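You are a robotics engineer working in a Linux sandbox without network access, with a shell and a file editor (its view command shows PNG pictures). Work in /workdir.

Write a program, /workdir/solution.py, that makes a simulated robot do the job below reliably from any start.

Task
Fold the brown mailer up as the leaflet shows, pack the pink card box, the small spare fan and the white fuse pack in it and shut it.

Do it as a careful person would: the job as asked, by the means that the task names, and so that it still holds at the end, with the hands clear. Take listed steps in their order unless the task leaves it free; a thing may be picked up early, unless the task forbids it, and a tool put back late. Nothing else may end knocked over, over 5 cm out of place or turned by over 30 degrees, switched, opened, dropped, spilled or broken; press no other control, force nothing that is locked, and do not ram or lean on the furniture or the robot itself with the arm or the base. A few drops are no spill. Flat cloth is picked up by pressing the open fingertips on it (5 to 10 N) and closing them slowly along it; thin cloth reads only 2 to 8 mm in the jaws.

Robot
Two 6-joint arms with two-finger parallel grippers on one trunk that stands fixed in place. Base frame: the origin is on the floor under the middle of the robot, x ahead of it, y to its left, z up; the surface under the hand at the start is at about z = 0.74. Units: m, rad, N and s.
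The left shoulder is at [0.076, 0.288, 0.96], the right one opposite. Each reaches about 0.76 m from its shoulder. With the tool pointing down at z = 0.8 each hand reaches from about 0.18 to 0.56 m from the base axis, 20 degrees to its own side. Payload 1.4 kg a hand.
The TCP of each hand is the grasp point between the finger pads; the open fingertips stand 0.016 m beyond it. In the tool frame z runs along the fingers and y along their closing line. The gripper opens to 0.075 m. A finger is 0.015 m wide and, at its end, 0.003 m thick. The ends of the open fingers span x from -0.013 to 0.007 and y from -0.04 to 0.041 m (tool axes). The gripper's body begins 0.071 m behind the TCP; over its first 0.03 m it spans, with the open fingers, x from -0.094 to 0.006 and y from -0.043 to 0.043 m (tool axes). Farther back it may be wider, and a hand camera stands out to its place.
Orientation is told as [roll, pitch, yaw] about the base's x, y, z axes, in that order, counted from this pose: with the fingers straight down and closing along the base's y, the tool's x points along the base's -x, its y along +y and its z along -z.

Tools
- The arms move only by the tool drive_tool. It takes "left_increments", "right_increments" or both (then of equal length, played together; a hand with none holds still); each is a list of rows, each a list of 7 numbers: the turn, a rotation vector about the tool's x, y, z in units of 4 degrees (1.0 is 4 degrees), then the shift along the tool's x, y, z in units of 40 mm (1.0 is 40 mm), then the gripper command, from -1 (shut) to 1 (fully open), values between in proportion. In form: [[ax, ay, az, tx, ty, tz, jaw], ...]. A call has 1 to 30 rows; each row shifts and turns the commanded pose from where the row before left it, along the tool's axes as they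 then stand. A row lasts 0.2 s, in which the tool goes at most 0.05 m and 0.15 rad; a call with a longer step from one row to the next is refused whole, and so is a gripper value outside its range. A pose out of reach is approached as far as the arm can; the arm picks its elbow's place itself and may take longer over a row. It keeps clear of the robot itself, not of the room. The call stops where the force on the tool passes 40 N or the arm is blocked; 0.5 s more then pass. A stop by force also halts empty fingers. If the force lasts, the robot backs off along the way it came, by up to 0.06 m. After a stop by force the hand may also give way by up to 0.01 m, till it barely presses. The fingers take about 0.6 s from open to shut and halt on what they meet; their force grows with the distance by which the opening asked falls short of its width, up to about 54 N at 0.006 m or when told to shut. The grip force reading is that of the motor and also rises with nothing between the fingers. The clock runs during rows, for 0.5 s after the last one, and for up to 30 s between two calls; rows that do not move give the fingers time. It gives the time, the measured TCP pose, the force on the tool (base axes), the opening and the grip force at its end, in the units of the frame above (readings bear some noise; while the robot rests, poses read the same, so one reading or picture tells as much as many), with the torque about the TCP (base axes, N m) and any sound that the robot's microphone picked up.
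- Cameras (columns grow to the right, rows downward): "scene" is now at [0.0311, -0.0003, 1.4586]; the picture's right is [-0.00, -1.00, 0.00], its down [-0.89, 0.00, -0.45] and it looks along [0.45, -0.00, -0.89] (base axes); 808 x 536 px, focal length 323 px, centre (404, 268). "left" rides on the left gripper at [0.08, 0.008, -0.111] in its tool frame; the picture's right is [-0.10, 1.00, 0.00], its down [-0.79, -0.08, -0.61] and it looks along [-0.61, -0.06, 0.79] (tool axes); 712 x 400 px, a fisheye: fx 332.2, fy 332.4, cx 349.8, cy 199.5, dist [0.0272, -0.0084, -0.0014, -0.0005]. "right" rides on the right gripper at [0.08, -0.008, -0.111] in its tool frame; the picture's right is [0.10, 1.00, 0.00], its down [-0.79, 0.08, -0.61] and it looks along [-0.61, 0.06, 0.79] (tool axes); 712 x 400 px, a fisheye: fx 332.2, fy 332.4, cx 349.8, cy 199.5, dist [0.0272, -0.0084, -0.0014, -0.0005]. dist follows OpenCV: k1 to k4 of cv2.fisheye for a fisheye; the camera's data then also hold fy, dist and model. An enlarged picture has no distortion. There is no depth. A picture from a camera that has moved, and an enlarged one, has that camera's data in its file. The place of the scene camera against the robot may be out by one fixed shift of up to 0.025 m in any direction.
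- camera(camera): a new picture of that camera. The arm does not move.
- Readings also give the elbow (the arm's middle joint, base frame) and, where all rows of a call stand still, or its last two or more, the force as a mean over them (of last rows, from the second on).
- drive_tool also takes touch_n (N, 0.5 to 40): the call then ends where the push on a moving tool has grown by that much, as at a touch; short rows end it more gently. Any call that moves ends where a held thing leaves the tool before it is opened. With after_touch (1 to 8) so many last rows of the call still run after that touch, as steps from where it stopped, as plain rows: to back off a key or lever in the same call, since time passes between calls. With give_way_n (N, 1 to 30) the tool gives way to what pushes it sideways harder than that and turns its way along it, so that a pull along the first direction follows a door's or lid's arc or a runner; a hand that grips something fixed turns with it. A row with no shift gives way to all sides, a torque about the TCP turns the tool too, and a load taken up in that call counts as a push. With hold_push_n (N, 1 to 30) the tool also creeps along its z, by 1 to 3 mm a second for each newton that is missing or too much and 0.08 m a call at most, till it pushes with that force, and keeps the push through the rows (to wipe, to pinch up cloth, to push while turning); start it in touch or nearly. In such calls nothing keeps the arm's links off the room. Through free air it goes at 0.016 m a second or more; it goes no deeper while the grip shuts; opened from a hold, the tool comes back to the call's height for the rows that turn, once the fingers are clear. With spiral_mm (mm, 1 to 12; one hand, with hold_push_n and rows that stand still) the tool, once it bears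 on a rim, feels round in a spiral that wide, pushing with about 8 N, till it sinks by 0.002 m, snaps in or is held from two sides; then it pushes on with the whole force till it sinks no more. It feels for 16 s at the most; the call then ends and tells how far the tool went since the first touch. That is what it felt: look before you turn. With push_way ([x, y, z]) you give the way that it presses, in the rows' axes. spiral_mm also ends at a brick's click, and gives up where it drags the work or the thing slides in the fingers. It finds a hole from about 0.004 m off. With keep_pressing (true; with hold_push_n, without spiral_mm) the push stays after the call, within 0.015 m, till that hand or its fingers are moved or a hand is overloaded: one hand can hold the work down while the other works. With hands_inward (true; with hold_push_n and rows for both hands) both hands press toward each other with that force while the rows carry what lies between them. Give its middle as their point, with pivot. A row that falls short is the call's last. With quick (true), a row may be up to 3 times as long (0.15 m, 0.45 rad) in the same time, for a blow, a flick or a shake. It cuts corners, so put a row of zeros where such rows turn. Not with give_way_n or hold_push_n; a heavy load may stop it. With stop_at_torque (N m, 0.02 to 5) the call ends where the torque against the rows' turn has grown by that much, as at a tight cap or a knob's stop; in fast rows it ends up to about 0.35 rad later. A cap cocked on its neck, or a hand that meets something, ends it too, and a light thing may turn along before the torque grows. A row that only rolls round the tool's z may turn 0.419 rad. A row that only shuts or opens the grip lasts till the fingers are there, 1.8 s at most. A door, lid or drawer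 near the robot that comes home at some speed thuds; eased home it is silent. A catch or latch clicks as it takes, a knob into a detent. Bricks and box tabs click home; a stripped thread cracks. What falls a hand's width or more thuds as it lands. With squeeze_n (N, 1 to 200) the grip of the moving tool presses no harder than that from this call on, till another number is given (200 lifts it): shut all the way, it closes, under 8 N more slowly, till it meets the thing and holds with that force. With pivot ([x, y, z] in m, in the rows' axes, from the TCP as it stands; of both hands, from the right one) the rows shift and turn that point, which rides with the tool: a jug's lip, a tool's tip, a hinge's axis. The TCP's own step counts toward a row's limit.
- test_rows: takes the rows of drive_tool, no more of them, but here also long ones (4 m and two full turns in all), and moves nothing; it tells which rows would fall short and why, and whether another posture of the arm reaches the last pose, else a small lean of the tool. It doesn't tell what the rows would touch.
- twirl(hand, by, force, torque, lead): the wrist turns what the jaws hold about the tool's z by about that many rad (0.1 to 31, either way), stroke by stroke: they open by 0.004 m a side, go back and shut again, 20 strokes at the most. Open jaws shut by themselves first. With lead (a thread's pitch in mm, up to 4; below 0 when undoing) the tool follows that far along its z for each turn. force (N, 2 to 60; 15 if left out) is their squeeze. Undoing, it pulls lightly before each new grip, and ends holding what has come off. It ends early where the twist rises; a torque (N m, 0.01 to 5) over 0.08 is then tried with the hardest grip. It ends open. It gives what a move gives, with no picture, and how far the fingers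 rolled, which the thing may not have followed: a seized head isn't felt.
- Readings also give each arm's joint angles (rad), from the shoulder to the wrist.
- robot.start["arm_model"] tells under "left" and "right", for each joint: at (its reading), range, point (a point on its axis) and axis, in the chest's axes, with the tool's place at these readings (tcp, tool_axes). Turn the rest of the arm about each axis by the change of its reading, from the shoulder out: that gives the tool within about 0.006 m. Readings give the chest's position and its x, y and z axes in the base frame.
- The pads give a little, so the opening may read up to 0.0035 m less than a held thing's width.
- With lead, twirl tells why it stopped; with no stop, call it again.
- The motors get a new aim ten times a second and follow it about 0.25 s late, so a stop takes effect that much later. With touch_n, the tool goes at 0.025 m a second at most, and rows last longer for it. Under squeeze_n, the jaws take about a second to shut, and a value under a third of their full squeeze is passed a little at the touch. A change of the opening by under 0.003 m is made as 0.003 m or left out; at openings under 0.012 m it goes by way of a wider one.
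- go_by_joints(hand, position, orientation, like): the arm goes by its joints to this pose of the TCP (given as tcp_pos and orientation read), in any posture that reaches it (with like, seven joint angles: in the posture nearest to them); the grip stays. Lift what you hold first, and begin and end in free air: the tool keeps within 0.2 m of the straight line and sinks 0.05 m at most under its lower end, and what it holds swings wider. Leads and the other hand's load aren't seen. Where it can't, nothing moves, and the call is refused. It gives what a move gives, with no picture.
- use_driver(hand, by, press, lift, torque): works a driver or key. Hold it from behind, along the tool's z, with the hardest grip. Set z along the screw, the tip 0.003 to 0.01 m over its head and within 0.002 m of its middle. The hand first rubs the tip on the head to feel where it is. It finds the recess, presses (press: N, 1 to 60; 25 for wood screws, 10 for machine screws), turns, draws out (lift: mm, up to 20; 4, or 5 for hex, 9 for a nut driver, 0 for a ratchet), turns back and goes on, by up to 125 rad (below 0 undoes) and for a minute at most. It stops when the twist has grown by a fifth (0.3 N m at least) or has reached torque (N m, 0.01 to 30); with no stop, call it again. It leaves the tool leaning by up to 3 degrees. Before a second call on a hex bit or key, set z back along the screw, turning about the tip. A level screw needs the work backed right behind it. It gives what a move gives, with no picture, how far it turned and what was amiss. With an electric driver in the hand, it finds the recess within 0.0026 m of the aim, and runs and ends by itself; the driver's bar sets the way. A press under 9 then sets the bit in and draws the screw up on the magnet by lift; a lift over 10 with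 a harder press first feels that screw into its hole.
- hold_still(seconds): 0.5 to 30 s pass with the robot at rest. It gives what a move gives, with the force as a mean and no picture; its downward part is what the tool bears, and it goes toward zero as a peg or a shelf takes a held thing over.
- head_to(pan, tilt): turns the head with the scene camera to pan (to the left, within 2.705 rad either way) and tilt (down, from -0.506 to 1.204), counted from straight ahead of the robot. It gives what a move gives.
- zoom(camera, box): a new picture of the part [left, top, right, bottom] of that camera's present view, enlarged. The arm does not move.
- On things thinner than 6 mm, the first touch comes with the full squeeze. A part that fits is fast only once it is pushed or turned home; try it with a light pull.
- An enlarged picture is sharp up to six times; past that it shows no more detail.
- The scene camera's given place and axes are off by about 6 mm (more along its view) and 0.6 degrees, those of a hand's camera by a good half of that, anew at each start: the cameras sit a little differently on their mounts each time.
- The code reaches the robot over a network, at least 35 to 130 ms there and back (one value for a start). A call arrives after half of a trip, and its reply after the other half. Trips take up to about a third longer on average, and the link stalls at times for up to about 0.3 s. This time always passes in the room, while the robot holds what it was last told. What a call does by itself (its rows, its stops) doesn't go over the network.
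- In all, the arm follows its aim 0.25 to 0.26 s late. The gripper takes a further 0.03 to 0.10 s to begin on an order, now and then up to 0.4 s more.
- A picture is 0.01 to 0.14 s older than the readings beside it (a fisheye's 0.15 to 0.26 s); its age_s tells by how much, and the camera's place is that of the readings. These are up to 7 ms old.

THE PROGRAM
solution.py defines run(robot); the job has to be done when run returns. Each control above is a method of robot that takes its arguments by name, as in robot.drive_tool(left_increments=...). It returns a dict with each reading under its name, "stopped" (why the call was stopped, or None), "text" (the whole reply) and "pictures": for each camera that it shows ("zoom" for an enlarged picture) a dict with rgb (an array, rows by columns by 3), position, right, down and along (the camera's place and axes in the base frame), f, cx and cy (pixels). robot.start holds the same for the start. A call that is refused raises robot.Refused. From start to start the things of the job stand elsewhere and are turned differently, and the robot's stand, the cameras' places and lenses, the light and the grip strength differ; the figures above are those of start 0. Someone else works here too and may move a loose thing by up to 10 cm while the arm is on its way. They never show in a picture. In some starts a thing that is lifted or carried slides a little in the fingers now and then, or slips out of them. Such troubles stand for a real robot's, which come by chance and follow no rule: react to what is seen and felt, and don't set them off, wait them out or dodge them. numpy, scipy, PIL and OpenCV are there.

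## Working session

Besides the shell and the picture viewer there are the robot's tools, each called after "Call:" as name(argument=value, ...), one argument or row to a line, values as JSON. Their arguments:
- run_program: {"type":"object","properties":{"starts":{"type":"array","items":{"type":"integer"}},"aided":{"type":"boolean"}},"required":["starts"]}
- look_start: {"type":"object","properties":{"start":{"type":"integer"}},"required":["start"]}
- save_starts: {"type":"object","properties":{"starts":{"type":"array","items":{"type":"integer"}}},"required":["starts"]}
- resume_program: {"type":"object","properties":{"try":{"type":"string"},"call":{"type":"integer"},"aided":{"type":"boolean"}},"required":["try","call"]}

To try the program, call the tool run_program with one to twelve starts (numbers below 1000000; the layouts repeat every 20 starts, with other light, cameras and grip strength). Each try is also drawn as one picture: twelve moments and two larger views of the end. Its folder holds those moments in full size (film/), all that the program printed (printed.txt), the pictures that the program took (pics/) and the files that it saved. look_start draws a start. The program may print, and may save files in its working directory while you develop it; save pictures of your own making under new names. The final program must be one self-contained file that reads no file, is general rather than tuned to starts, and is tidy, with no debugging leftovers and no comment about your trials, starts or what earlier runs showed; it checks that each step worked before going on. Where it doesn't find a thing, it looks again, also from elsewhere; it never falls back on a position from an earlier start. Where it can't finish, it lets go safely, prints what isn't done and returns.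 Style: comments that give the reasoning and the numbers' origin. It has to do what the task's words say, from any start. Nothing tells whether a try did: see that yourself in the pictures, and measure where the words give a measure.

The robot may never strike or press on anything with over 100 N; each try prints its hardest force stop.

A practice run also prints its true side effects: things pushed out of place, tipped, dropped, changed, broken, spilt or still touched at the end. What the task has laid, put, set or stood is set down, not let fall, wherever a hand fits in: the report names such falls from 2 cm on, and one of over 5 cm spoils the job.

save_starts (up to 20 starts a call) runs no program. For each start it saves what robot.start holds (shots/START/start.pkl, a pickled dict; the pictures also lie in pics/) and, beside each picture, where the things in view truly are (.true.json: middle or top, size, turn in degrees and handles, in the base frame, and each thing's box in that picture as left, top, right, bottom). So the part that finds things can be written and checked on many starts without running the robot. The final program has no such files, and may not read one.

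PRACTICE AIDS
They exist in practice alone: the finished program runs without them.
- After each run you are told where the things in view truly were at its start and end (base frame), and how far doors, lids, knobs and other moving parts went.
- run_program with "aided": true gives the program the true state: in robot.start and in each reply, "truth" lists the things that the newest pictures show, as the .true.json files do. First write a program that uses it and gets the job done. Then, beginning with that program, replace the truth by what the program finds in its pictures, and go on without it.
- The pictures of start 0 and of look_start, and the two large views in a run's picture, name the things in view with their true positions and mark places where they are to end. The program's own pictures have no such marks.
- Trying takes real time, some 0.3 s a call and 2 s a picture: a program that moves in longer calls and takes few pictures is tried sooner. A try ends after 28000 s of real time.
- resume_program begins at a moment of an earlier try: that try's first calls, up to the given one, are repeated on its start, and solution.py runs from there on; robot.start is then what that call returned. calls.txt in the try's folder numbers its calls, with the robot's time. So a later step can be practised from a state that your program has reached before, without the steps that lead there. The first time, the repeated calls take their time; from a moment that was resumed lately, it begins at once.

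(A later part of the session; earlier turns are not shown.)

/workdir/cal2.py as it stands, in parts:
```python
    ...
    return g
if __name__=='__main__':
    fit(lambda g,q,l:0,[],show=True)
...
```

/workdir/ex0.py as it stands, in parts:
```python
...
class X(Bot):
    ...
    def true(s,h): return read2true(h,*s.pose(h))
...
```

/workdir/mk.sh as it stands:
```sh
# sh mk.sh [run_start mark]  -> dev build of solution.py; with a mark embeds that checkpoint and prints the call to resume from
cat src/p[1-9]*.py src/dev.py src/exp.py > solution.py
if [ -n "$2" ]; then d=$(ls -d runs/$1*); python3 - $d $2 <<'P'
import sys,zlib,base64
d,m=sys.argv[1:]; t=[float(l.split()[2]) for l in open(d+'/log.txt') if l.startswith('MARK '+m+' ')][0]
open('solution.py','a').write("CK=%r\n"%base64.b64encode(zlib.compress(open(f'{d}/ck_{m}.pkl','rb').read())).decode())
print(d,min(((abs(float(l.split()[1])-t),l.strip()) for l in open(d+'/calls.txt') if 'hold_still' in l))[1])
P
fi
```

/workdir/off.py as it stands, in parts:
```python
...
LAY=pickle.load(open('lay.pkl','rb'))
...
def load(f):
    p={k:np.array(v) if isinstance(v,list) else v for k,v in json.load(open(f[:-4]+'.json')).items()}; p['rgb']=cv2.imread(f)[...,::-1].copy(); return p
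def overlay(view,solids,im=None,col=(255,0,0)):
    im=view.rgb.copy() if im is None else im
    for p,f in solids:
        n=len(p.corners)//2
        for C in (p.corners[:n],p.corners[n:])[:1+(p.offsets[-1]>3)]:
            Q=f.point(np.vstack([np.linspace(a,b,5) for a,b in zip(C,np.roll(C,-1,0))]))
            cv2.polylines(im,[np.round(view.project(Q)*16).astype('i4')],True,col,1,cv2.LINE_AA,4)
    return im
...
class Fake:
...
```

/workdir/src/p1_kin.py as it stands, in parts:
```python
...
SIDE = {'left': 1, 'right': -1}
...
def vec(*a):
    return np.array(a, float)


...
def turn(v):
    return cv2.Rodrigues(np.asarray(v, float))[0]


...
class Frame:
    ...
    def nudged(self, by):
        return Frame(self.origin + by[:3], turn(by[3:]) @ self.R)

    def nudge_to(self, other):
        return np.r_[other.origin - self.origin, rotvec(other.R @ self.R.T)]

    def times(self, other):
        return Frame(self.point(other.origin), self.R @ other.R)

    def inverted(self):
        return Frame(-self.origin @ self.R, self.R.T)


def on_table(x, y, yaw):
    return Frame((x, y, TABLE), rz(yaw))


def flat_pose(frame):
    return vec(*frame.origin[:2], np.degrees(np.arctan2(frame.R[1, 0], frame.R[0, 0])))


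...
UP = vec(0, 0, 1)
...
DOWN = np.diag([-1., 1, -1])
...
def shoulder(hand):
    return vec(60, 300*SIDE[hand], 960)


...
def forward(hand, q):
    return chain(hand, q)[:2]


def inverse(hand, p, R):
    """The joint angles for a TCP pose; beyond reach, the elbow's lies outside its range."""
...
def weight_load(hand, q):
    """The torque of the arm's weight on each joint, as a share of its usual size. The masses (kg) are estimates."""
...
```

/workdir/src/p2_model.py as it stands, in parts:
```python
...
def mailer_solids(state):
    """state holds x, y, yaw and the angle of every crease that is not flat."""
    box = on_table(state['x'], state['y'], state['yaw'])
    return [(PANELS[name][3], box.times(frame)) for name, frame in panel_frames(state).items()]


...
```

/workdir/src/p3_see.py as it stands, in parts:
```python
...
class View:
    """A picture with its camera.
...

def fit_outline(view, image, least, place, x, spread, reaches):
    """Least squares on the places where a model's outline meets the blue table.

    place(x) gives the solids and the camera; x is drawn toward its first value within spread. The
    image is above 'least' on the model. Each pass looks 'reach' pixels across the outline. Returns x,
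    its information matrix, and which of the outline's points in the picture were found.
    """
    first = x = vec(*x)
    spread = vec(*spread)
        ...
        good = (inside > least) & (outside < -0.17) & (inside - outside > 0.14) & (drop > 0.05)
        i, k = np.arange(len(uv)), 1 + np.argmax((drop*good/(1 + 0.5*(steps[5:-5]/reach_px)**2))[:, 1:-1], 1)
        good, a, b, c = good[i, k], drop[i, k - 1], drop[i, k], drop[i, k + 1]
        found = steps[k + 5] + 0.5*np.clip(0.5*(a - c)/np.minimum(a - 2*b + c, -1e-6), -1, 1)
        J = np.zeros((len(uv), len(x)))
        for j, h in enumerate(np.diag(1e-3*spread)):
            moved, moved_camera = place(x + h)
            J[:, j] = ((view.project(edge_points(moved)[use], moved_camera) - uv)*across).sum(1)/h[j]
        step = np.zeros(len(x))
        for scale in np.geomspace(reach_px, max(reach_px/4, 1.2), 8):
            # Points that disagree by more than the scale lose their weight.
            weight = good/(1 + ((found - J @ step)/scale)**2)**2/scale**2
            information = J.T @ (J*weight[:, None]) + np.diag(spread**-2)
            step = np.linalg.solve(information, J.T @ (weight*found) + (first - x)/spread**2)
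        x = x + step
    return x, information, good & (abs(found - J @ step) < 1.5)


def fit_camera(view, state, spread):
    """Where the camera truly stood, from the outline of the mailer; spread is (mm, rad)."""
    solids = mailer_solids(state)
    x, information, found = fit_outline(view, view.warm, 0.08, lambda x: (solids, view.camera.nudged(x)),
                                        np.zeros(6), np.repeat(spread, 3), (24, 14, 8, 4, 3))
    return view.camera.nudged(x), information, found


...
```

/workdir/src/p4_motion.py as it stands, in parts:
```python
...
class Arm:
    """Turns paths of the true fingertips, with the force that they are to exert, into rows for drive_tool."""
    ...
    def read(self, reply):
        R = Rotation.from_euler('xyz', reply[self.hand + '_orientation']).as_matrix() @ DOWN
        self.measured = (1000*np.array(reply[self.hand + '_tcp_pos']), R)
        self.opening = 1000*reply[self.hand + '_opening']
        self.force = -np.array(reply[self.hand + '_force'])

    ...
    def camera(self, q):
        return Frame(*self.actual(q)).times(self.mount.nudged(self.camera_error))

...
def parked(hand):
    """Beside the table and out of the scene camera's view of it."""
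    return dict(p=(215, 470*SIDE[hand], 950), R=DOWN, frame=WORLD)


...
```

```bash
cd /workdir && cat > t_.py <<'E'
from off import *
n=0; S=pickle.load(open('runs/060_start0/sights.pkl','rb')); f=[x for x in sorted(glob.glob('runs/060_start0/pics/*_left.png')) if '000_' not in x]; ims=[]
for (h,q,c,b,w),x in zip(S,f):
    v=View(load(x),Frame(*c)); ims.append(overlay(v,mailer_solids(dict(zip(('x','y','yaw'),flat_pose(Frame(*b)))))))
W=[cv2.resize(i,None,fx=.85,fy=.85,interpolation=cv2.INTER_AREA) for i in ims]
cv2.imwrite('pics/a.png',np.vstack([np.hstack(W[i:i+3]) for i in range(0,12,3)])[...,::-1])
E
python3 t_.py
```

```text
(no output)
```

View /workdir/pics/a.png

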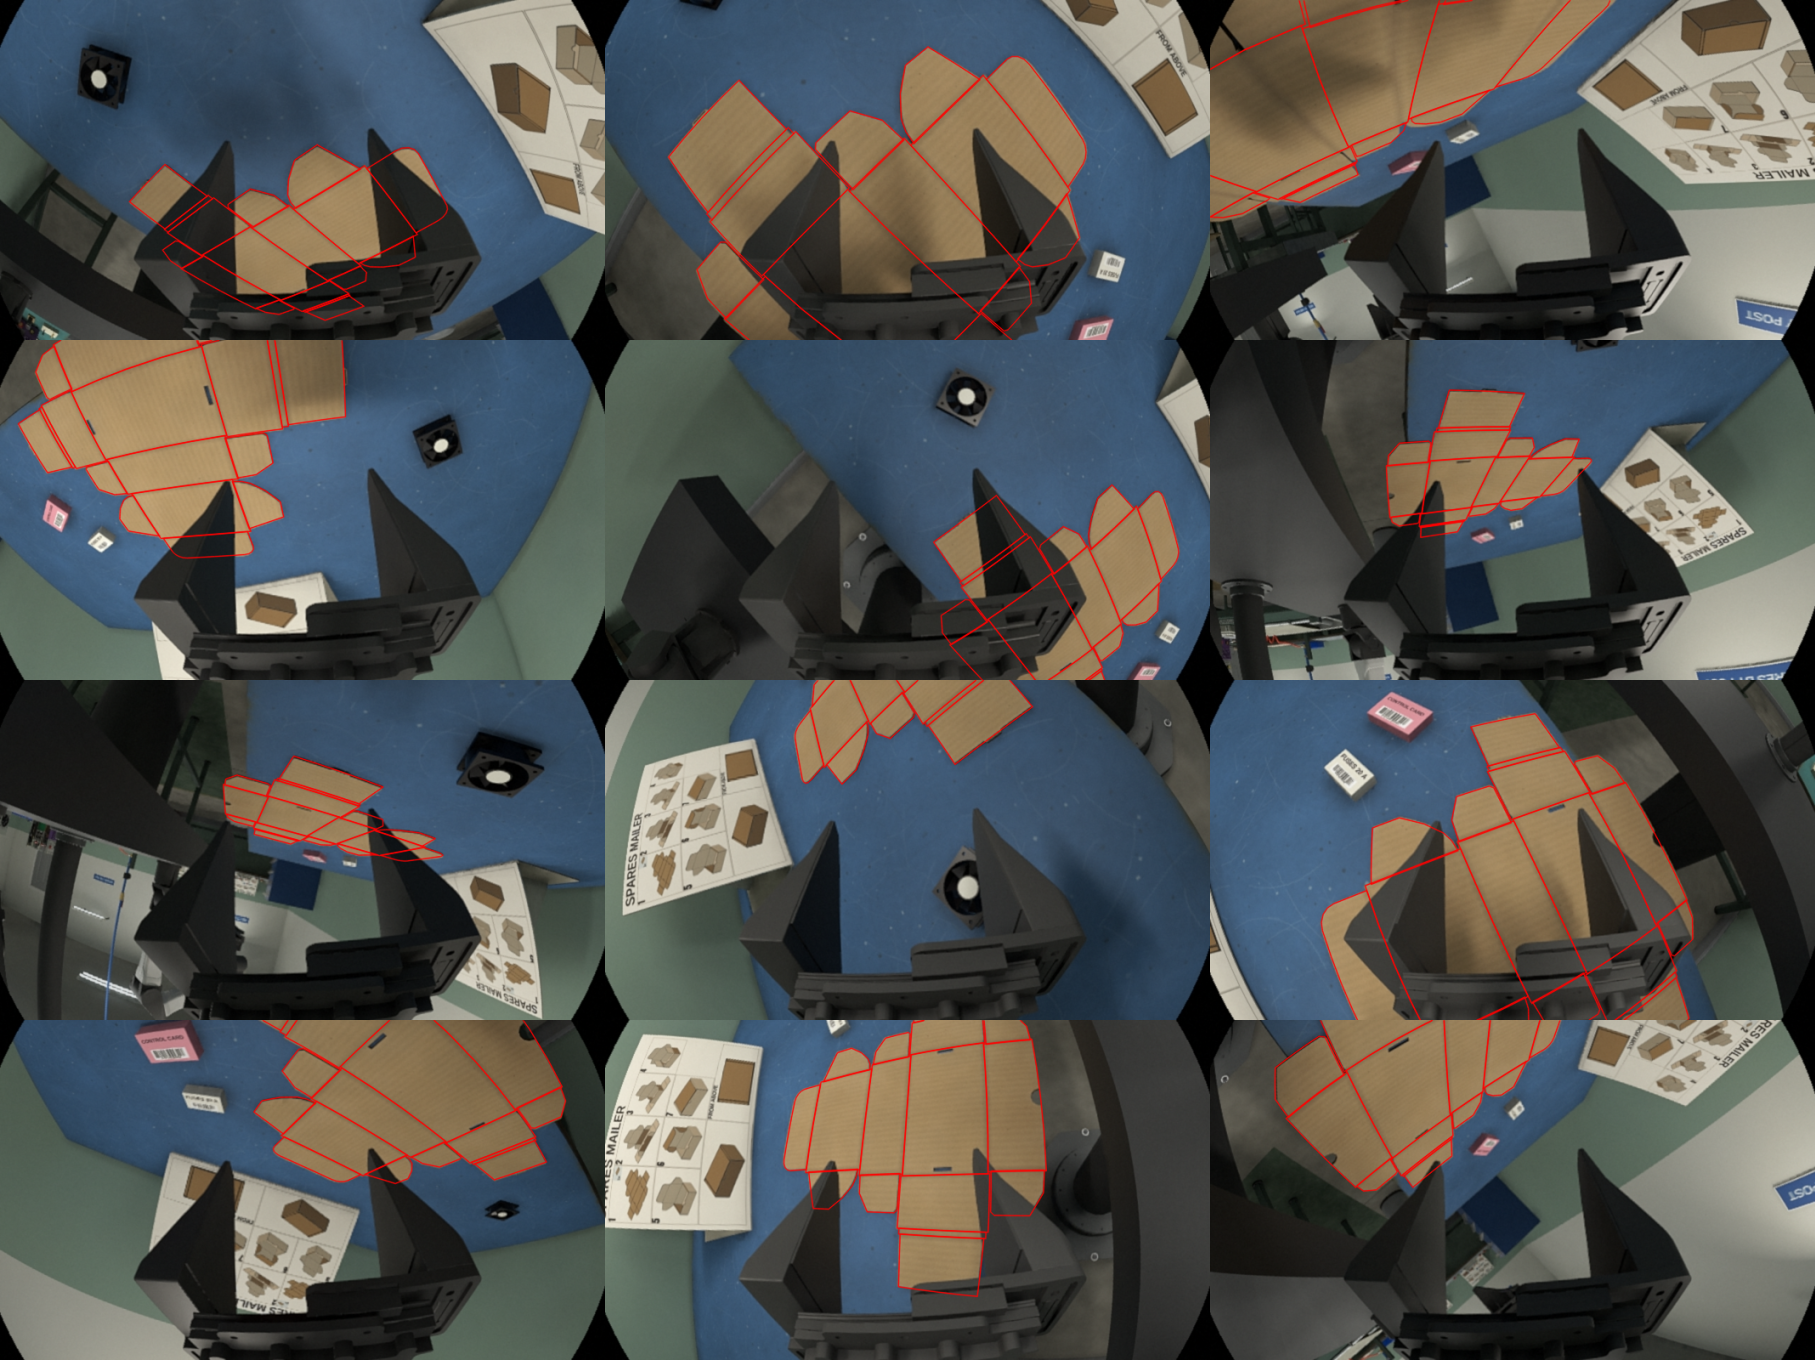

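```bash
cd /workdir && cat > cal3.py <<'E'
from off import *
src=open('src/p3_see.py').read(); a=src.index('def fit_outline'); bb=src.index('def fit_camera'); F=src[a:bb]
F=F.replace("        step = np.zeros(len(x))","        J[:,-1]=1; found=found-x[-1]\n        step = np.zeros(len(x))")
exec(F)
def fit_camera(view,state,spread,bias):
    solids=mailer_solids(state)
    x,H,found=fit_outline(view,view.warm,0.08,lambda x:(solids,view.camera.nudged(x[:6])),np.zeros(7),np.r_[np.repeat(spread,3),bias],(12,8,4,3))
    return view.camera.nudged(x[:6]),np.linalg.inv(H)[:6,:6],found,x[6]
us=np.repeat((.025,.006,3.5,0.006),(6,6,3,3)); SAG=vec(0,3.5,9,8.5,0,0)*1e-3
def model(h,mount,y,q): return Frame(*forward(h,q+y[:6]+(SAG+y[6:12])*weight_load(h,q))).times(mount.nudged(y[12:]))
def solve(h,mount,L):
    f=lambda x:np.r_[x,np.ravel([w@c.nudge_to(model(h,mount,x*us,q)) for q,c,w in L])]
    r=least_squares(f,np.zeros(18),loss='cauchy',f_scale=3); return r.x*us,r
OUT={}
for d in sorted(glob.glob('runs/060_start*/sights.pkl')):
    n=int(d.split('start')[1].split('/')[0]); S=pickle.load(open(d,'rb')); m=LAY[n]['blank']; true=on_table(*m.values())
    for h in SIDE:
        mount=Arm(h,Fake(n).start).mount; L=[]; f=[x for x in sorted(glob.glob(d[:-10]+f'pics/*_{h}.png')) if '000_' not in x]
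        for hh,q,c,b,w in S:
            if hh==h: T=true.times(Frame(*b).inverted()); L.append((q,T.times(Frame(*c)),w@np.kron(np.eye(2),T.R).T))
        y,r=solve(h,mount,L); print(n,h,'first',round(r.cost),y*np.repeat((1e3,1,1e3),(12,3,3)))
        for bias in (1e-3,1):
            M=[];B=[]
            for (q,_,_),x in zip(L,f):
                c,C,found,bi=fit_camera(View(load(x),model(h,mount,y,q)),m,(10,.03),bias); B.append(bi)
                M.append((q,c,np.linalg.cholesky(np.linalg.inv(C+np.diag(np.repeat((.7,.003),3)**2))).T)); OUT.setdefault((n,h,bias),[]).append((q,c.origin,c.R,C,found.sum()))
            y2,r=solve(h,mount,M); E=np.array([c.nudge_to(model(h,mount,y2,q)) for q,c,w in M])*np.repeat((1,1e3),3)
            print('    ',bias,round(r.cost),y2*np.repeat((1e3,1,1e3),(12,3,3)),np.median(abs(E),0)*1.5,np.array(B).mean().round(2),np.array(B).std().round(2))
pickle.dump(OUT,open('cal3.pkl','wb'))
E
python3 cal3.py
```

```text
0 left first 124 [ -9.5  27.3 -46.2  51.9   8.2  22.6  -0.   -3.9   4.4  -1.1  -3.8  -1.8   2.5   0.3   2.3  -0.9 -15.5  -1.3]
     0.001 114 [ -9.6  27.2 -44.5  51.6   8.   22.3   0.   -3.5   2.6   1.7  -4.3  -3.3   2.6   0.2   2.   -0.5 -15.5  -1.2] [2.7 2.3 3.  5.8 6.  4.9] 0.0 0.0
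     1 110 [ -9.6  30.5 -46.5  51.5   7.9  22.3   0.   -4.2   2.8   0.5  -3.8  -2.7   2.9   0.3   1.3  -0.5 -15.9  -1.2] [2.6 2.8 3.  5.8 5.9 4.9] 0.21 0.13
0 right first 87 [ -7.5 -26.   22.1 -55.2 -21.7  14.   -0.    7.4   2.2  -5.2   4.    3.    6.   -0.4  -7.   -0.2   0.8   0.8]
     0.001 86 [ -7.6 -26.3  22.9 -55.8 -22.2  13.8  -0.    7.3   2.   -5.1   4.4   3.4   6.   -0.3  -7.   -0.2   1.    0.8] [5.  1.7 1.7 3.4 6.6 1.8] 0.0 0.0
     1 81 [ -7.4 -27.6  21.3 -53.9 -22.6  14.6  -0.    8.1   2.8  -5.9   4.8   4.5   6.5  -0.4  -7.3  -0.    0.5   0.8] [4.3 1.8 0.8 3.6 6.3 1.9] 0.24 0.17
2 left first 94 [-18.9   5.1 -11.1  17.4 -24.2   4.9   0.   -0.7   1.3  -0.8  -2.9  -1.6  -1.6  -4.4  -2.3  -7.4   1.5   1.1]
     0.001 72 [-19.2   6.8 -12.3  16.1 -24.1   4.3   0.   -1.6   3.3  -0.8  -3.4  -3.2  -1.7  -4.7  -2.6  -8.    2.1   1.2] [3.2 1.5 2.6 4.3 2.8 4.4] -0.0 0.0
     1 68 [-19.3   8.3 -16.7  17.5 -24.5   4.3  -0.   -1.9   5.4  -1.   -3.5  -3.2  -1.7  -4.7  -2.7  -8.1   2.2   1.2] [3.2 1.4 2.3 4.8 2.7 4.3] 0.01 0.13
2 right first 36 [ -3.4   3.8 -13.9  18.1   3.2  49.6  -0.   -1.4  -4.8   3.9  -0.3   1.1  -1.9  -1.7   9.3   1.4   0.3   2.7]
     0.001 37 [ -3.3   4.3 -14.4  18.3   3.2  49.7  -0.   -1.5  -4.9   4.   -0.3   0.8  -1.8  -1.7   9.3   1.4   0.2   2.7] [0.8 1.9 0.9 3.7 2.3 4. ] 0.0 0.0
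     1 37 [ -3.5   5.5 -14.8  18.9   3.   49.7   0.   -1.9  -5.4   3.8  -0.7   0.7  -1.7  -1.6   9.    1.7   0.1   2.7] [0.5 1.7 1.7 4.3 2.7 4.8] 0.15 0.15
7 left first 68 [-10.9   9.9 -15.   25.    5.9  19.9  -0.   -2.1  -3.8  -0.4  -0.2  -5.7   1.1  -3.5  -1.3  -4.8  -3.6   0.1]
     0.001 68 [-10.9   9.8 -15.2  25.4   5.9  19.9   0.   -2.   -3.9  -0.7  -0.2  -5.7   1.2  -3.5  -1.3  -4.9  -3.7   0.1] [1.2 1.5 1.1 6.6 4.9 3.2] 0.0 0.0
     1 65 [-11.2   8.8 -17.   26.3   5.5  19.9  -0.   -1.6  -2.4  -1.4  -0.6  -4.8   1.6  -3.7  -1.4  -5.2  -3.8   0.2] [1.2 1.6 1.3 6.3 4.  3.7] 0.08 0.23
7 right first 54 [ -8.3 -14.9  10.2 -22.4 -23.5  -0.9  -0.    4.9  -5.2  -1.4   2.2   8.9  -3.5   4.7  -5.4   5.7  -0.6  -1.4]
     0.001 54 [ -8.3 -14.8  10.3 -22.5 -23.5  -1.   -0.    4.9  -5.2  -1.3   2.2   9.   -3.5   4.7  -5.4   5.7  -0.6  -1.4] [1.6 1.8 1.3 3.  4.3 2.5] 0.0 0.0
     1 50 [ -8.1 -14.7   9.7 -21.2 -23.3  -0.9   0.    4.2  -5.3  -0.9   2.    8.3  -3.4   4.6  -5.1   5.8  -0.5  -1.4] [1.6 1.9 1.5 3.5 4.4 2.5] 0.08 0.15
```

```bash
cd /workdir && cat > cal4.py <<'E'
from off import *
OUT=pickle.load(open('cal3.pkl','rb')); SAG=vec(0,3.5,9,8.5,0,0)*1e-3
D=[]
for (n,h,b),L in OUT.items():
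    if b!=1: continue
    mount=Arm(h,Fake(n).start).mount; prev=inverse(h,parked(h)['p']+16*UP,DOWN); V=[]
    for q,o,R,C,k in L:
        V.append(dict(q=q,c=Frame(o,R),C=C,l=weight_load(h,q),s=np.clip((q-prev)/0.02,-1,1),k=k)); prev=q
    D.append((n,h,mount,[v for v in V if v['k']>120]))
FE=dict(o=(lambda v:np.ones(6),.025),g=(lambda v:v['l'],.006),s=(lambda v:v['s'],.005),b=(lambda v:np.tanh(v['l']/.03)*(0,0,0,1,1,1),.005),k=(lambda v:v['q']-vec(.5,.5,1.5,.7,1.57,0),.01),
        S=(lambda v:np.sin(v['q']),.02),C=(lambda v:np.cos(v['q']),.02),T=(lambda v:np.sin(2*v['q']),.005),U=(lambda v:np.cos(2*v['q']),.005))
def run(use,show=False,base=0):
    tot=0;EE=[];ev=0
    for n,h,mount,V in D:
        us=np.r_[np.repeat((3.5,.006),3),np.repeat([FE[k][1] for k in use],6),np.repeat((2,.005),3)*(base+1e-6)]
        def err(x):
            y=x*us; out=[]
            for v in V:
                f=Frame(*forward(h,v['q']+SAG*v['l']+(y[6:-6].reshape(-1,6)*[FE[k][0](v) for k in use]).sum(0))).times(mount.nudged(y[:6]))
                f=Frame(shoulder(h)+y[-6:-3],turn(y[-3:])).times(Frame(f.origin-shoulder(h),f.R)); out.append(v['c'].nudge_to(f))
            return np.array(out)
        W=[np.linalg.cholesky(np.linalg.inv(v['C']+np.diag(np.repeat((.7,.003),3)**2))).T for v in V]
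        def f(x): return np.r_[x,np.ravel([w@e for w,e in zip(W,err(x))])]
        x=np.zeros(len(us)); r=f(x); J=np.stack([(f(1e-3*e)-r)/1e-3 for e in np.eye(len(x))],1)
        for _ in range(3): x=x-np.linalg.lstsq(J,f(x),rcond=None)[0]
        c=(f(x)**2).sum(); tot+=c; ev+=c+np.linalg.slogdet(J.T@J)[1]; EE.append(err(x)*np.repeat((1,1e3),3))
        if show: print(n,h,round(c),(x*us*1e3)[12:-6],(x*us)[-6:]*np.repeat((1,1e3),3))
    print(use,base,'chi2',round(tot),'evidence',round(ev),np.vstack(EE).std(0),sum(len(d[3]) for d in D)*6)
if __name__=='__main__':
    for u in ('o','og','os','ob','ok','oSC','oTU','oSCTU','ogs','osb','osk'): run(u)
    run('o',base=1); run('os',True); run('oSC',True)
E
python3 cal4.py
```

```text
o 0 chi2 1392 evidence 1750 [2.9 2.  2.3 4.8 5.1 4.1] 426
og 0 chi2 1155 evidence 1571 [2.6 2.1 2.  5.8 5.3 4. ] 426
os 0 chi2 1113 evidence 1598 [2.5 2.1 2.1 4.9 5.4 4. ] 426
ob 0 chi2 1316 evidence 1730 [2.8 2.  2.3 5.1 5.4 4.3] 426
ok 0 chi2 1009 evidence 1503 [2.2 1.9 2.1 5.5 5.2 4.6] 426
oSC 0 chi2 919 evidence 1549 [2.2 2.  2.  5.2 5.3 4.6] 426
oTU 0 chi2 956 evidence 1484 [2.2 2.  2.  5.3 5.2 4.6] 426
oSCTU 0 chi2 870 evidence 1545 [2.1 1.9 2.  5.1 5.2 4.5] 426
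ogs 0 chi2 989 evidence 1522 [2.3 2.1 1.9 5.5 5.3 3.9] 426
osb 0 chi2 1065 evidence 1597 [2.4 2.  2.1 5.1 5.5 4.1] 426
osk 0 chi2 876 evidence 1482 [2.1 1.9 1.9 5.3 5.3 4.4] 426
o 1 chi2 358 evidence 778 [0.8 1.1 1.  2.8 2.9 2.7] 426
0 left 304 [-1.6  2.1  8.8  6.1  1.5  1.7] [ 0.  0. -0. -0. -0.  0.]
0 right 266 [ 0.9  3.  -4.3  0.6 -2.2 -1.7] [-0. -0. -0. -0. -0. -0.]
2 left 168 [-1.5  2.2  5.2  1.7 -0.6 -2.2] [ 0.  0. -0.  0. -0.  0.]
2 right 74 [-1.  -1.2  1.3 -1.6  0.6 -0.5] [ 0. -0. -0.  0. -0. -0.]
7 left 171 [-1.7 -1.1  0.6 -1.5 -1.7 -1. ] [ 0.  0. -0.  0. -0.  0.]
7 right 130 [ 0.2 -1.5 -2.8 -1.4  0.3 -1. ] [-0. -0. -0. -0. -0. -0.]
os 0 chi2 1113 evidence 1598 [2.5 2.1 2.1 4.9 5.4 4. ] 426
0 left 278 [-15.4  -7.6 -11.3  -0.7 -18.5   0.4 -18.4   1.2   1.1   3.   -7.8   3.1] [ 0.  0.  0.  0. -0. -0.]
0 right 166 [  5.9  10.5  -6.4   2.4  -3.8   0.8 -17.2   3.2   9.3   2.8   1.8  -2.9] [-0. -0. -0. -0. -0.  0.]
2 left 166 [ -2.9   3.1  -6.4  10.8 -23.    0.2  -2.5   1.8  -7.6   4.   -1.7   3.3] [ 0.  0.  0.  0. -0.  0.]
2 right 71 [ -4.6   5.4  -3.9   8.6  -9.3  -0.  -11.5   6.9  -2.7  18.2  -1.7   0.5] [ 0. -0. -0.  0. -0.  0.]
7 left 148 [-12.3   8.  -10.3   9.4 -13.4  -1.  -10.6   9.7  -4.7  12.1   1.1  -0.7] [ 0.  0. -0.  0. -0. -0.]
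7 right 92 [ 6.8 12.  -7.9 -0.8  6.9 -2.  -5.6  6.1  0.1 -1.2  0.4  0.7] [-0. -0. -0. -0. -0. -0.]
oSC 0 chi2 919 evidence 1549 [2.2 2.  2.  5.2 5.3 4.6] 426
```

```bash
cd /workdir && ls && wc -l src/*.py *.py && cat src/p1_kin.py src/p2_model.py
```

```text
cal.pkl
cal2.py
cal3.pkl
cal3.py
cal4.py
calfix.py
chk.py
chk0.py
d1.py
d2.py
d_.py
dev.py
e_.py
ex0.py
exp.py
exp_close.py
geo.py
kin.py
last.sh
lay.pkl
lib1.py
mk.sh
model.py
motion.py
o1.txt
o2.txt
off.py
old
opt.py
pack.py
pics
plan0.py
runs
s1.py
s2.py
s3.py
s4.py
s5.py
see.py
shots
sim.py
solution.py
src
start0
steps.py
t_.py
v1
vdev.py
vis0.py
    54 src/dev.py
     9 src/exp.py
   181 src/p1_kin.py
   161 src/p2_model.py
   223 src/p3_see.py
   245 src/p4_motion.py
   168 src/p5_cell.py
    39 cal2.py
    29 cal3.py
    31 cal4.py
     9 calfix.py
     3 chk.py
    61 chk0.py
    10 d1.py
     9 d2.py
     9 d_.py
    48 dev.py
    31 e_.py
    75 ex0.py
    39 exp.py
    34 exp_close.py
    20 geo.py
    45 kin.py
    90 lib1.py
    38 model.py
    93 motion.py
    36 off.py
    12 opt.py
    37 pack.py
    25 plan0.py
    14 s1.py
    21 s2.py
    29 s3.py
    37 s4.py
    10 s5.py
   128 see.py
    37 sim.py
  1041 solution.py
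   189 steps.py
     6 t_.py
    18 vdev.py
    62 vis0.py
  3456 total
"""Folds the brown mailer, packs the card box, the fan and the fuse pack in it and shuts it.

Lengths are in mm, forces in N and angles in degrees; only joint angles and rotation vectors are
in rad. The mailer's frame lies on the table under the middle of its base: u runs to the right as
seen from the front wall, v toward the lid.

Two facts shape nearly every step. The arms are soft and their readings are off by about 10 mm, so
they are first calibrated against the flat blank, and forces are set by commanding the deflection
that goes with them. And a crease springs back: held at an angle A it comes to rest near
0.65 (A - 11), so whatever has to stand upright by itself is first folded to 145 or more.
"""
import itertools
import re

import cv2
import numpy as np
from scipy.optimize import least_squares, nnls
from scipy.spatial.transform import Rotation

SIDE = {'left': 1, 'right': -1}
TABLE = 740.0


class Trouble(Exception):
    """A step did not go as it should. Whoever catches this lets go, looks and tries again."""


# ---------------------------------------------------------------------------------------- geometry

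rad = np.radians


def vec(*a):
    return np.array(a, float)


def sind(a):
    return np.sin(rad(a))


def cosd(a):
    return np.cos(rad(a))


def wrap(a, period=360):
    return (a + period/2) % period - period/2


def turn(v):
    return cv2.Rodrigues(np.asarray(v, float))[0]


def rotvec(R):
    return Rotation.from_matrix(R).as_rotvec()


def rx(a):
    return turn((rad(a), 0, 0))


def ry(a):
    return turn((0, rad(a), 0))


def rz(a):
    return turn((0, 0, rad(a)))


def axes(z, x=None, y=None):
    """A tool's orientation from the way its fingers point and, roughly, one more of its axes."""
    z = vec(*z)/np.linalg.norm(z)
    x = np.cross(y, z) if x is None else vec(*x)
    x -= z*(x @ z)
    x /= np.linalg.norm(x)
    return np.c_[x, np.cross(z, x), z]


def leaning(bearing, lean, roll=0):
    """A tool whose hand leans from the vertical toward that bearing; at roll 0 its camera is on that side."""
    return rz(bearing) @ ry(lean) @ np.diag([1., -1, -1]) @ rz(roll)


class Frame:
    def __init__(self, origin, R):
        self.origin, self.R = vec(*origin), R

    def point(self, p):
        return self.origin + np.asarray(p, float) @ self.R.T

    def local(self, p):
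        return (p - self.origin) @ self.R

    def nudged(self, by):
        return Frame(self.origin + by[:3], turn(by[3:]) @ self.R)

    def nudge_to(self, other):
        return np.r_[other.origin - self.origin, rotvec(other.R @ self.R.T)]

    def times(self, other):
        return Frame(self.point(other.origin), self.R @ other.R)

    def inverted(self):
        return Frame(-self.origin @ self.R, self.R.T)


def on_table(x, y, yaw):
    return Frame((x, y, TABLE), rz(yaw))


def flat_pose(frame):
    return vec(*frame.origin[:2], np.degrees(np.arctan2(frame.R[1, 0], frame.R[0, 0])))


WORLD = Frame((0, 0, 0), np.eye(3))
UP = vec(0, 0, 1)


# -------------------------------------------------------------------------------------- kinematics
# The robot's arm model in closed form: a turn about the vertical, three pitches, a yaw and a roll.

DOWN = np.diag([-1., 1, -1])
FLANGE = np.array([[0, 0, 1.], [0, 1, 0], [-1, 0, 0]])
WRIST = vec(44, 0, 166.3)  # from the wrist's centre to the TCP, in tool axes
# The joints' ranges; the elbow is kept from stretching out beyond 0.5.
LIMITS = np.array([(-2.5831, 3.0194), (-1.5359, 2.0595), (0.5, 3.0543),
                   (-1.5359, 1.5359), (0.0349, 3.1067), (-2.0595, 2.0595)])


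def shoulder(hand):
    return vec(60, 300*SIDE[hand], 960)


def chain(hand, q):
    """The TCP's place and axes, and for each joint a point on its axis and that axis."""
    s, a = SIDE[hand], np.degrees(q)
    base = rz(-s*a[0])
    upper, fore, link = (base @ ry(pitch) for pitch in np.cumsum(a[1:4]) - (0, 90, 90))
    knuckle = link @ rz(s*(a[4] - 90))
    R = knuckle @ rx(-s*a[5]) @ FLANGE
    P = np.cumsum([shoulder(hand), 20*base[:, 0], 264*upper[:, 2], fore @ (245, 0, 60), 74*link[:, 0], (0, 0, 0)], 0)
    return P[5] + R @ WRIST, R, P, np.array([-s*UP, *[base[:, 1]]*3, s*link[:, 2], -s*knuckle[:, 0]])


def forward(hand, q):
    return chain(hand, q)[:2]


def inverse(hand, p, R):
    """The joint angles for a TCP pose; beyond reach, the elbow's lies outside its range."""
    s, w = SIDE[hand], p - R @ WRIST - shoulder(hand)
    bearing = np.arctan2(w[1], w[0])
    M = turn(-bearing*UP) @ R @ FLANGE.T
    pitch = (np.arctan2(-M[2, 0], M[0, 0]) + np.pi/2) % (2*np.pi) - np.pi/2
    yaw = np.arcsin(np.clip(M[1, 0], -1, 1))
    roll = (turn((0, pitch, 0)) @ turn(yaw*UP)).T @ M[:, 1]
    r, z = np.hypot(w[0], w[1]) - 20 - 74*np.cos(pitch), w[2] + 74*np.sin(pitch)
    upper, fore = 264, np.hypot(245, 60)
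    cos_bend = (r*r + z*z - upper**2 - fore**2)/(2*upper*fore)
    bend = np.arccos(np.clip(cos_bend, -1, 1))
    q2 = np.arctan2(r, z) - np.arctan2(fore*np.sin(bend), upper + fore*np.cos(bend))
    q3 = bend + np.arctan2(60, 245) if cos_bend <= 1 else -cos_bend
    return vec(-s*bearing, q2, q3, pitch - q2 - q3 + np.pi/2, np.pi/2 + s*yaw, -s*np.arctan2(roll[2], roll[1]))


def margin(q):
    return min((q - LIMITS[:, 0]).min(), (LIMITS[:, 1] - q).min())


def reach(hand, tip, R):
    """How far (rad) the joints stay from their limits with the fingertips at that place."""
    return margin(inverse(hand, tip - 16*R[:, 2], R))


def weight_load(hand, q):
    """The torque of the arm's weight on each joint, as a share of its usual size. The masses (kg) are estimates."""
    _, R, P, A = chain(hand, q)
    centres = np.vstack([(P[1:4] + P[2:5])/2, P[4] + R @ (0, 0, 10), P[4] + R @ (8, 0, 85)])
    moments = np.cross(centres[None] - P[:, None], -9.81e-3*UP)*vec(1.4, 1.0, 0.45, 0.4, 0.75)[:, None]
    return np.triu(np.einsum('jkd,jd->jk', moments, A), -1).sum(1)/(1, 6, 5, 1.5, 0.5, 0.1)


# ------------------------------------------------------------------------------------------ shapes

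class Plate:
    """A convex polygon with a thickness: a panel of the mailer, a thing to pack, a piece of furniture."""

    def __init__(self, polygon, thickness, spacing=4.0):
        xy = cv2.convexHull(np.array(polygon, 'f4'))[:, 0].astype(float)
        n, h, d = len(xy), thickness/2, np.roll(xy, -1, 0) - xy
        self.corners = np.vstack([np.c_[xy, np.full(n, w)] for w in (-h, h)])
        outward = np.c_[d[:, 1], -d[:, 0], np.zeros(n)]/np.linalg.norm(d, axis=1)[:, None]
        self.normals, self.offsets = np.vstack([outward, UP, -UP]), np.r_[(outward[:, :2]*xy).sum(1), h, h]
        edges = [(k + i, k + (i + 1) % n) for k in (0, n) for i in range(n)] + [(i, n + i) for i in range(n)]
        points, ways = [], []
        for a, b in self.corners[edges]:
            length = np.linalg.norm(b - a)
            count = int((length - 1)/spacing)
            points += [a + (b - a)*(k + 0.5)/count for k in range(count)]
            ways += [(b - a)/length]*count
        self.points, self.ways = np.array(points), np.array(ways)

    def distance(self, frame, points):
        """From each point to the plate; a little too small off its corners."""
        return (frame.local(points) @ self.normals.T - self.offsets).max(1)

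    def hit(self, frame, eye, points):
        """Whether the ray from the eye through each point meets the plate."""
        eye = frame.local(eye)
        slope = (frame.local(points) - eye) @ self.normals.T
        t = (self.offsets - self.normals @ eye)/np.where(abs(slope) < 1e-9, 1e-9, slope)
        return np.where(slope < 0, t, 0).max(1) < np.where(slope >= 0, t, np.inf).min(1)


def rectangle(length, width):
    return np.array([(-1, -1), (1, -1), (1, 1), (-1, 1)])*(length/2, width/2)


def block(x0, x1, z0, z1):
    """Furniture, as wide as the whole workplace."""
    return Plate(rectangle(x1 - x0, 1500), z1 - z0, 500), Frame(((x0 + x1)/2, 0, (z0 + z1)/2), np.eye(3))


STAND = block(-200, 162, 0, 890)  # the cabinet that carries the arms
CARD = 2.8


def mailer_panels():
    """Each panel's parent, a point on its crease, the crease's axis and its shape, as measured on the flat blank."""
    def both(half):
        return half + [(-u, v) for u, v in half]

    panels = {}

    def add(name, parent, point, outline):
        axis = np.cross((*np.sign(point), 0), UP)
        panels[name] = (parent, vec(*point, 0), axis, Plate(outline, CARD))

    add('base', None, (0, 0), both([(88.2, -51.5), (88.2, 51.5)]))
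    add('front', 'base', (0, -51.5), both([(86, -51.5), (86, -115)]))
    add('back', 'base', (0, 51.5), both([(86, 51.5), (86, 114.4)]))
    add('lid', 'back', (0, 114.4), both([(78, 114.4), (78, 214.1)]))
    add('tuck', 'lid', (0, 214.1), both([(73, 214.1)] + [(53 + 20*cosd(a), 250.5 + 20*sind(a))
                                                         for a in np.linspace(0, 90, 5)]))
    ear = [(85, 54.8), (129.7, 55.2), (133.2, 59), (133.2, 97), (109.5, 111.3), (85, 113)]
    wing = [(77, 117.5), (89, 119.3), (99.5, 124), (116, 139), (131.7, 160.5), (131.7, 190), (77, 208)]
    for end, s in (('R', 1), ('L', -1)):
        for name, parent, outline in (
                ('front_ear', 'front', [(u, -v) for u, v in ear]), ('back_ear', 'back', ear), ('wing', 'lid', wing),
                ('outer', 'base', [(88.2, -53.3), (151.3, -53.3), (151.3, 53.3), (88.2, 53.3)]),
                ('top', 'outer' + end, [(151.3, -51), (158.1, -51), (158.1, 51), (151.3, 51)]),
                ('inner', 'top' + end, [(158.1, -49), (220.3, -46.3), (220.3, 46.3), (158.1, 49)])):
            add(name + end, parent, (s*outline[0][0], 0), [(s*u, v) for u, v in outline])
    return panels


PANELS = mailer_panels()


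def panel_frames(angles):
    """For each panel, what takes a point of the flat blank (u, v, w off its mid-plane) to its folded place."""
    frames = {'base': Frame(CARD/2*UP, np.eye(3))}
    for name, (parent, point, axis, _) in list(PANELS.items())[1:]:
        R = turn(axis*rad(angles.get(name, 0)))
        frames[name] = frames[parent].times(Frame(point - R @ point, R))
    return frames


def panel(name, **angles):
    return panel_frames(angles)[name]


def mailer_solids(state):
    """state holds x, y, yaw and the angle of every crease that is not flat."""
    box = on_table(state['x'], state['y'], state['yaw'])
    return [(PANELS[name][3], box.times(frame)) for name, frame in panel_frames(state).items()]


class Item:
    """A thing to pack. The jaws span it along its x or y ('spans', as bearings of the camera's side).

    Its place in the tray is at 'u', with the hand's camera toward 'bearing' and one of the 'leans';
    with these the fingers and the camera clear the walls, the lid and the things already packed.
    """
    HEIGHT = 16

    def __init__(self, name, colour, size, spans, u, bearing, leans):
        self.name, self.colour, self.size, self.spans = name, colour, size, spans
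        self.u, self.bearing, self.leans = u, bearing, leans
        self.plate = Plate(rectangle(*size), self.HEIGHT, 2.0)
        self.radius = np.hypot(*size)/2
        self.pose = None  # x, y and yaw, while it is known and on the table

    def width(self, span):
        return self.size[span % 180 == 0]

    def solid(self, pose=None):
        x, y, yaw = self.pose if pose is None else pose
        return self.plate, Frame((x, y, TABLE + self.HEIGHT/2), rz(yaw))


def things_to_pack():
    return [Item('pink card box', 'pink', (70, 45), (0, 180), 9, -90, (27,)),
            Item('small spare fan', 'black', (50, 50), (0, 90, 180, 270), -45, 180, (-15, 0, 10)),
            Item('white fuse pack', 'white', (55, 32), (90, 270), 54, 0, (-15, 0, 10))]


def finger_points():
    """One finger in tool axes: a straight edge on the camera's side, a slanted one opposite."""
    profile = np.array([(-64, -94, 20), (-58, -94, 20), (-48, -73, 20), (-30, -54, 14),
                        (-11, -34, 8), (3, -19, 5.5), (16, -6, 3)]).T
    points = []
    for z in (16, 8, -1, -12, -25, -40, -52, -64):
        slanted, thick = (np.interp(z, profile[0], row) for row in profile[1:])
        points += [(x, y, z, 0) for x in np.linspace(slanted, 6.5, int(2 + (6.5 - slanted)/16)) for y in (0, thick)]
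    return np.array(points)


FINGER = finger_points()


def arm_spheres(hand, q, gap):
    """Spheres (x, y, z, radius) round the fingers, palm, motor, camera, wrist and forearm."""
    p, R, P, A = chain(hand, q)
    s, finger = SIDE[hand], FINGER + (0, max(gap, 0)/2, 0, 0)
    tool = np.vstack([finger, finger*(1, -1, 1, 1),
                      [(x, y, -76, 14) for x in range(-80, 0, 18) for y in (-30, -10, 10, 30)],
                      [(-44, 0, z, 31) for z in (-105, -130, -155)],
                      [(x, s*(x + 20)/13, -118, r) for x, r in ((5, 8), (20, 8), (35, 8), (50, 8), (62, 8), (84, 20))]])
    tool[:, :3] = tool[:, :3] @ R.T + p
    forearm = turn(A[1]*rad(13.8)) @ (P[3] - P[2])/252
    return np.vstack([tool, (*(P[4] + 55*s*A[4]), 42), (*P[4], 36), (*(0.6*P[3] + 0.4*P[4] + 40*s*A[4]), 36),
                      (*P[3], 45), [(*(P[3] - forearm*d), 42) for d in range(30, 241, 35)]])


def clearance(spheres, solids=(), other=None):
    gaps = [(plate.distance(frame, spheres[:, :3]) - spheres[:, 3]).min() for plate, frame in solids]
    if other is not None:
        apart = np.linalg.norm(spheres[:, None, :3] - other[:, :3], axis=2)
        gaps.append((apart - spheres[:, 3:] - other[:, 3]).min())
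    return min(gaps)
```

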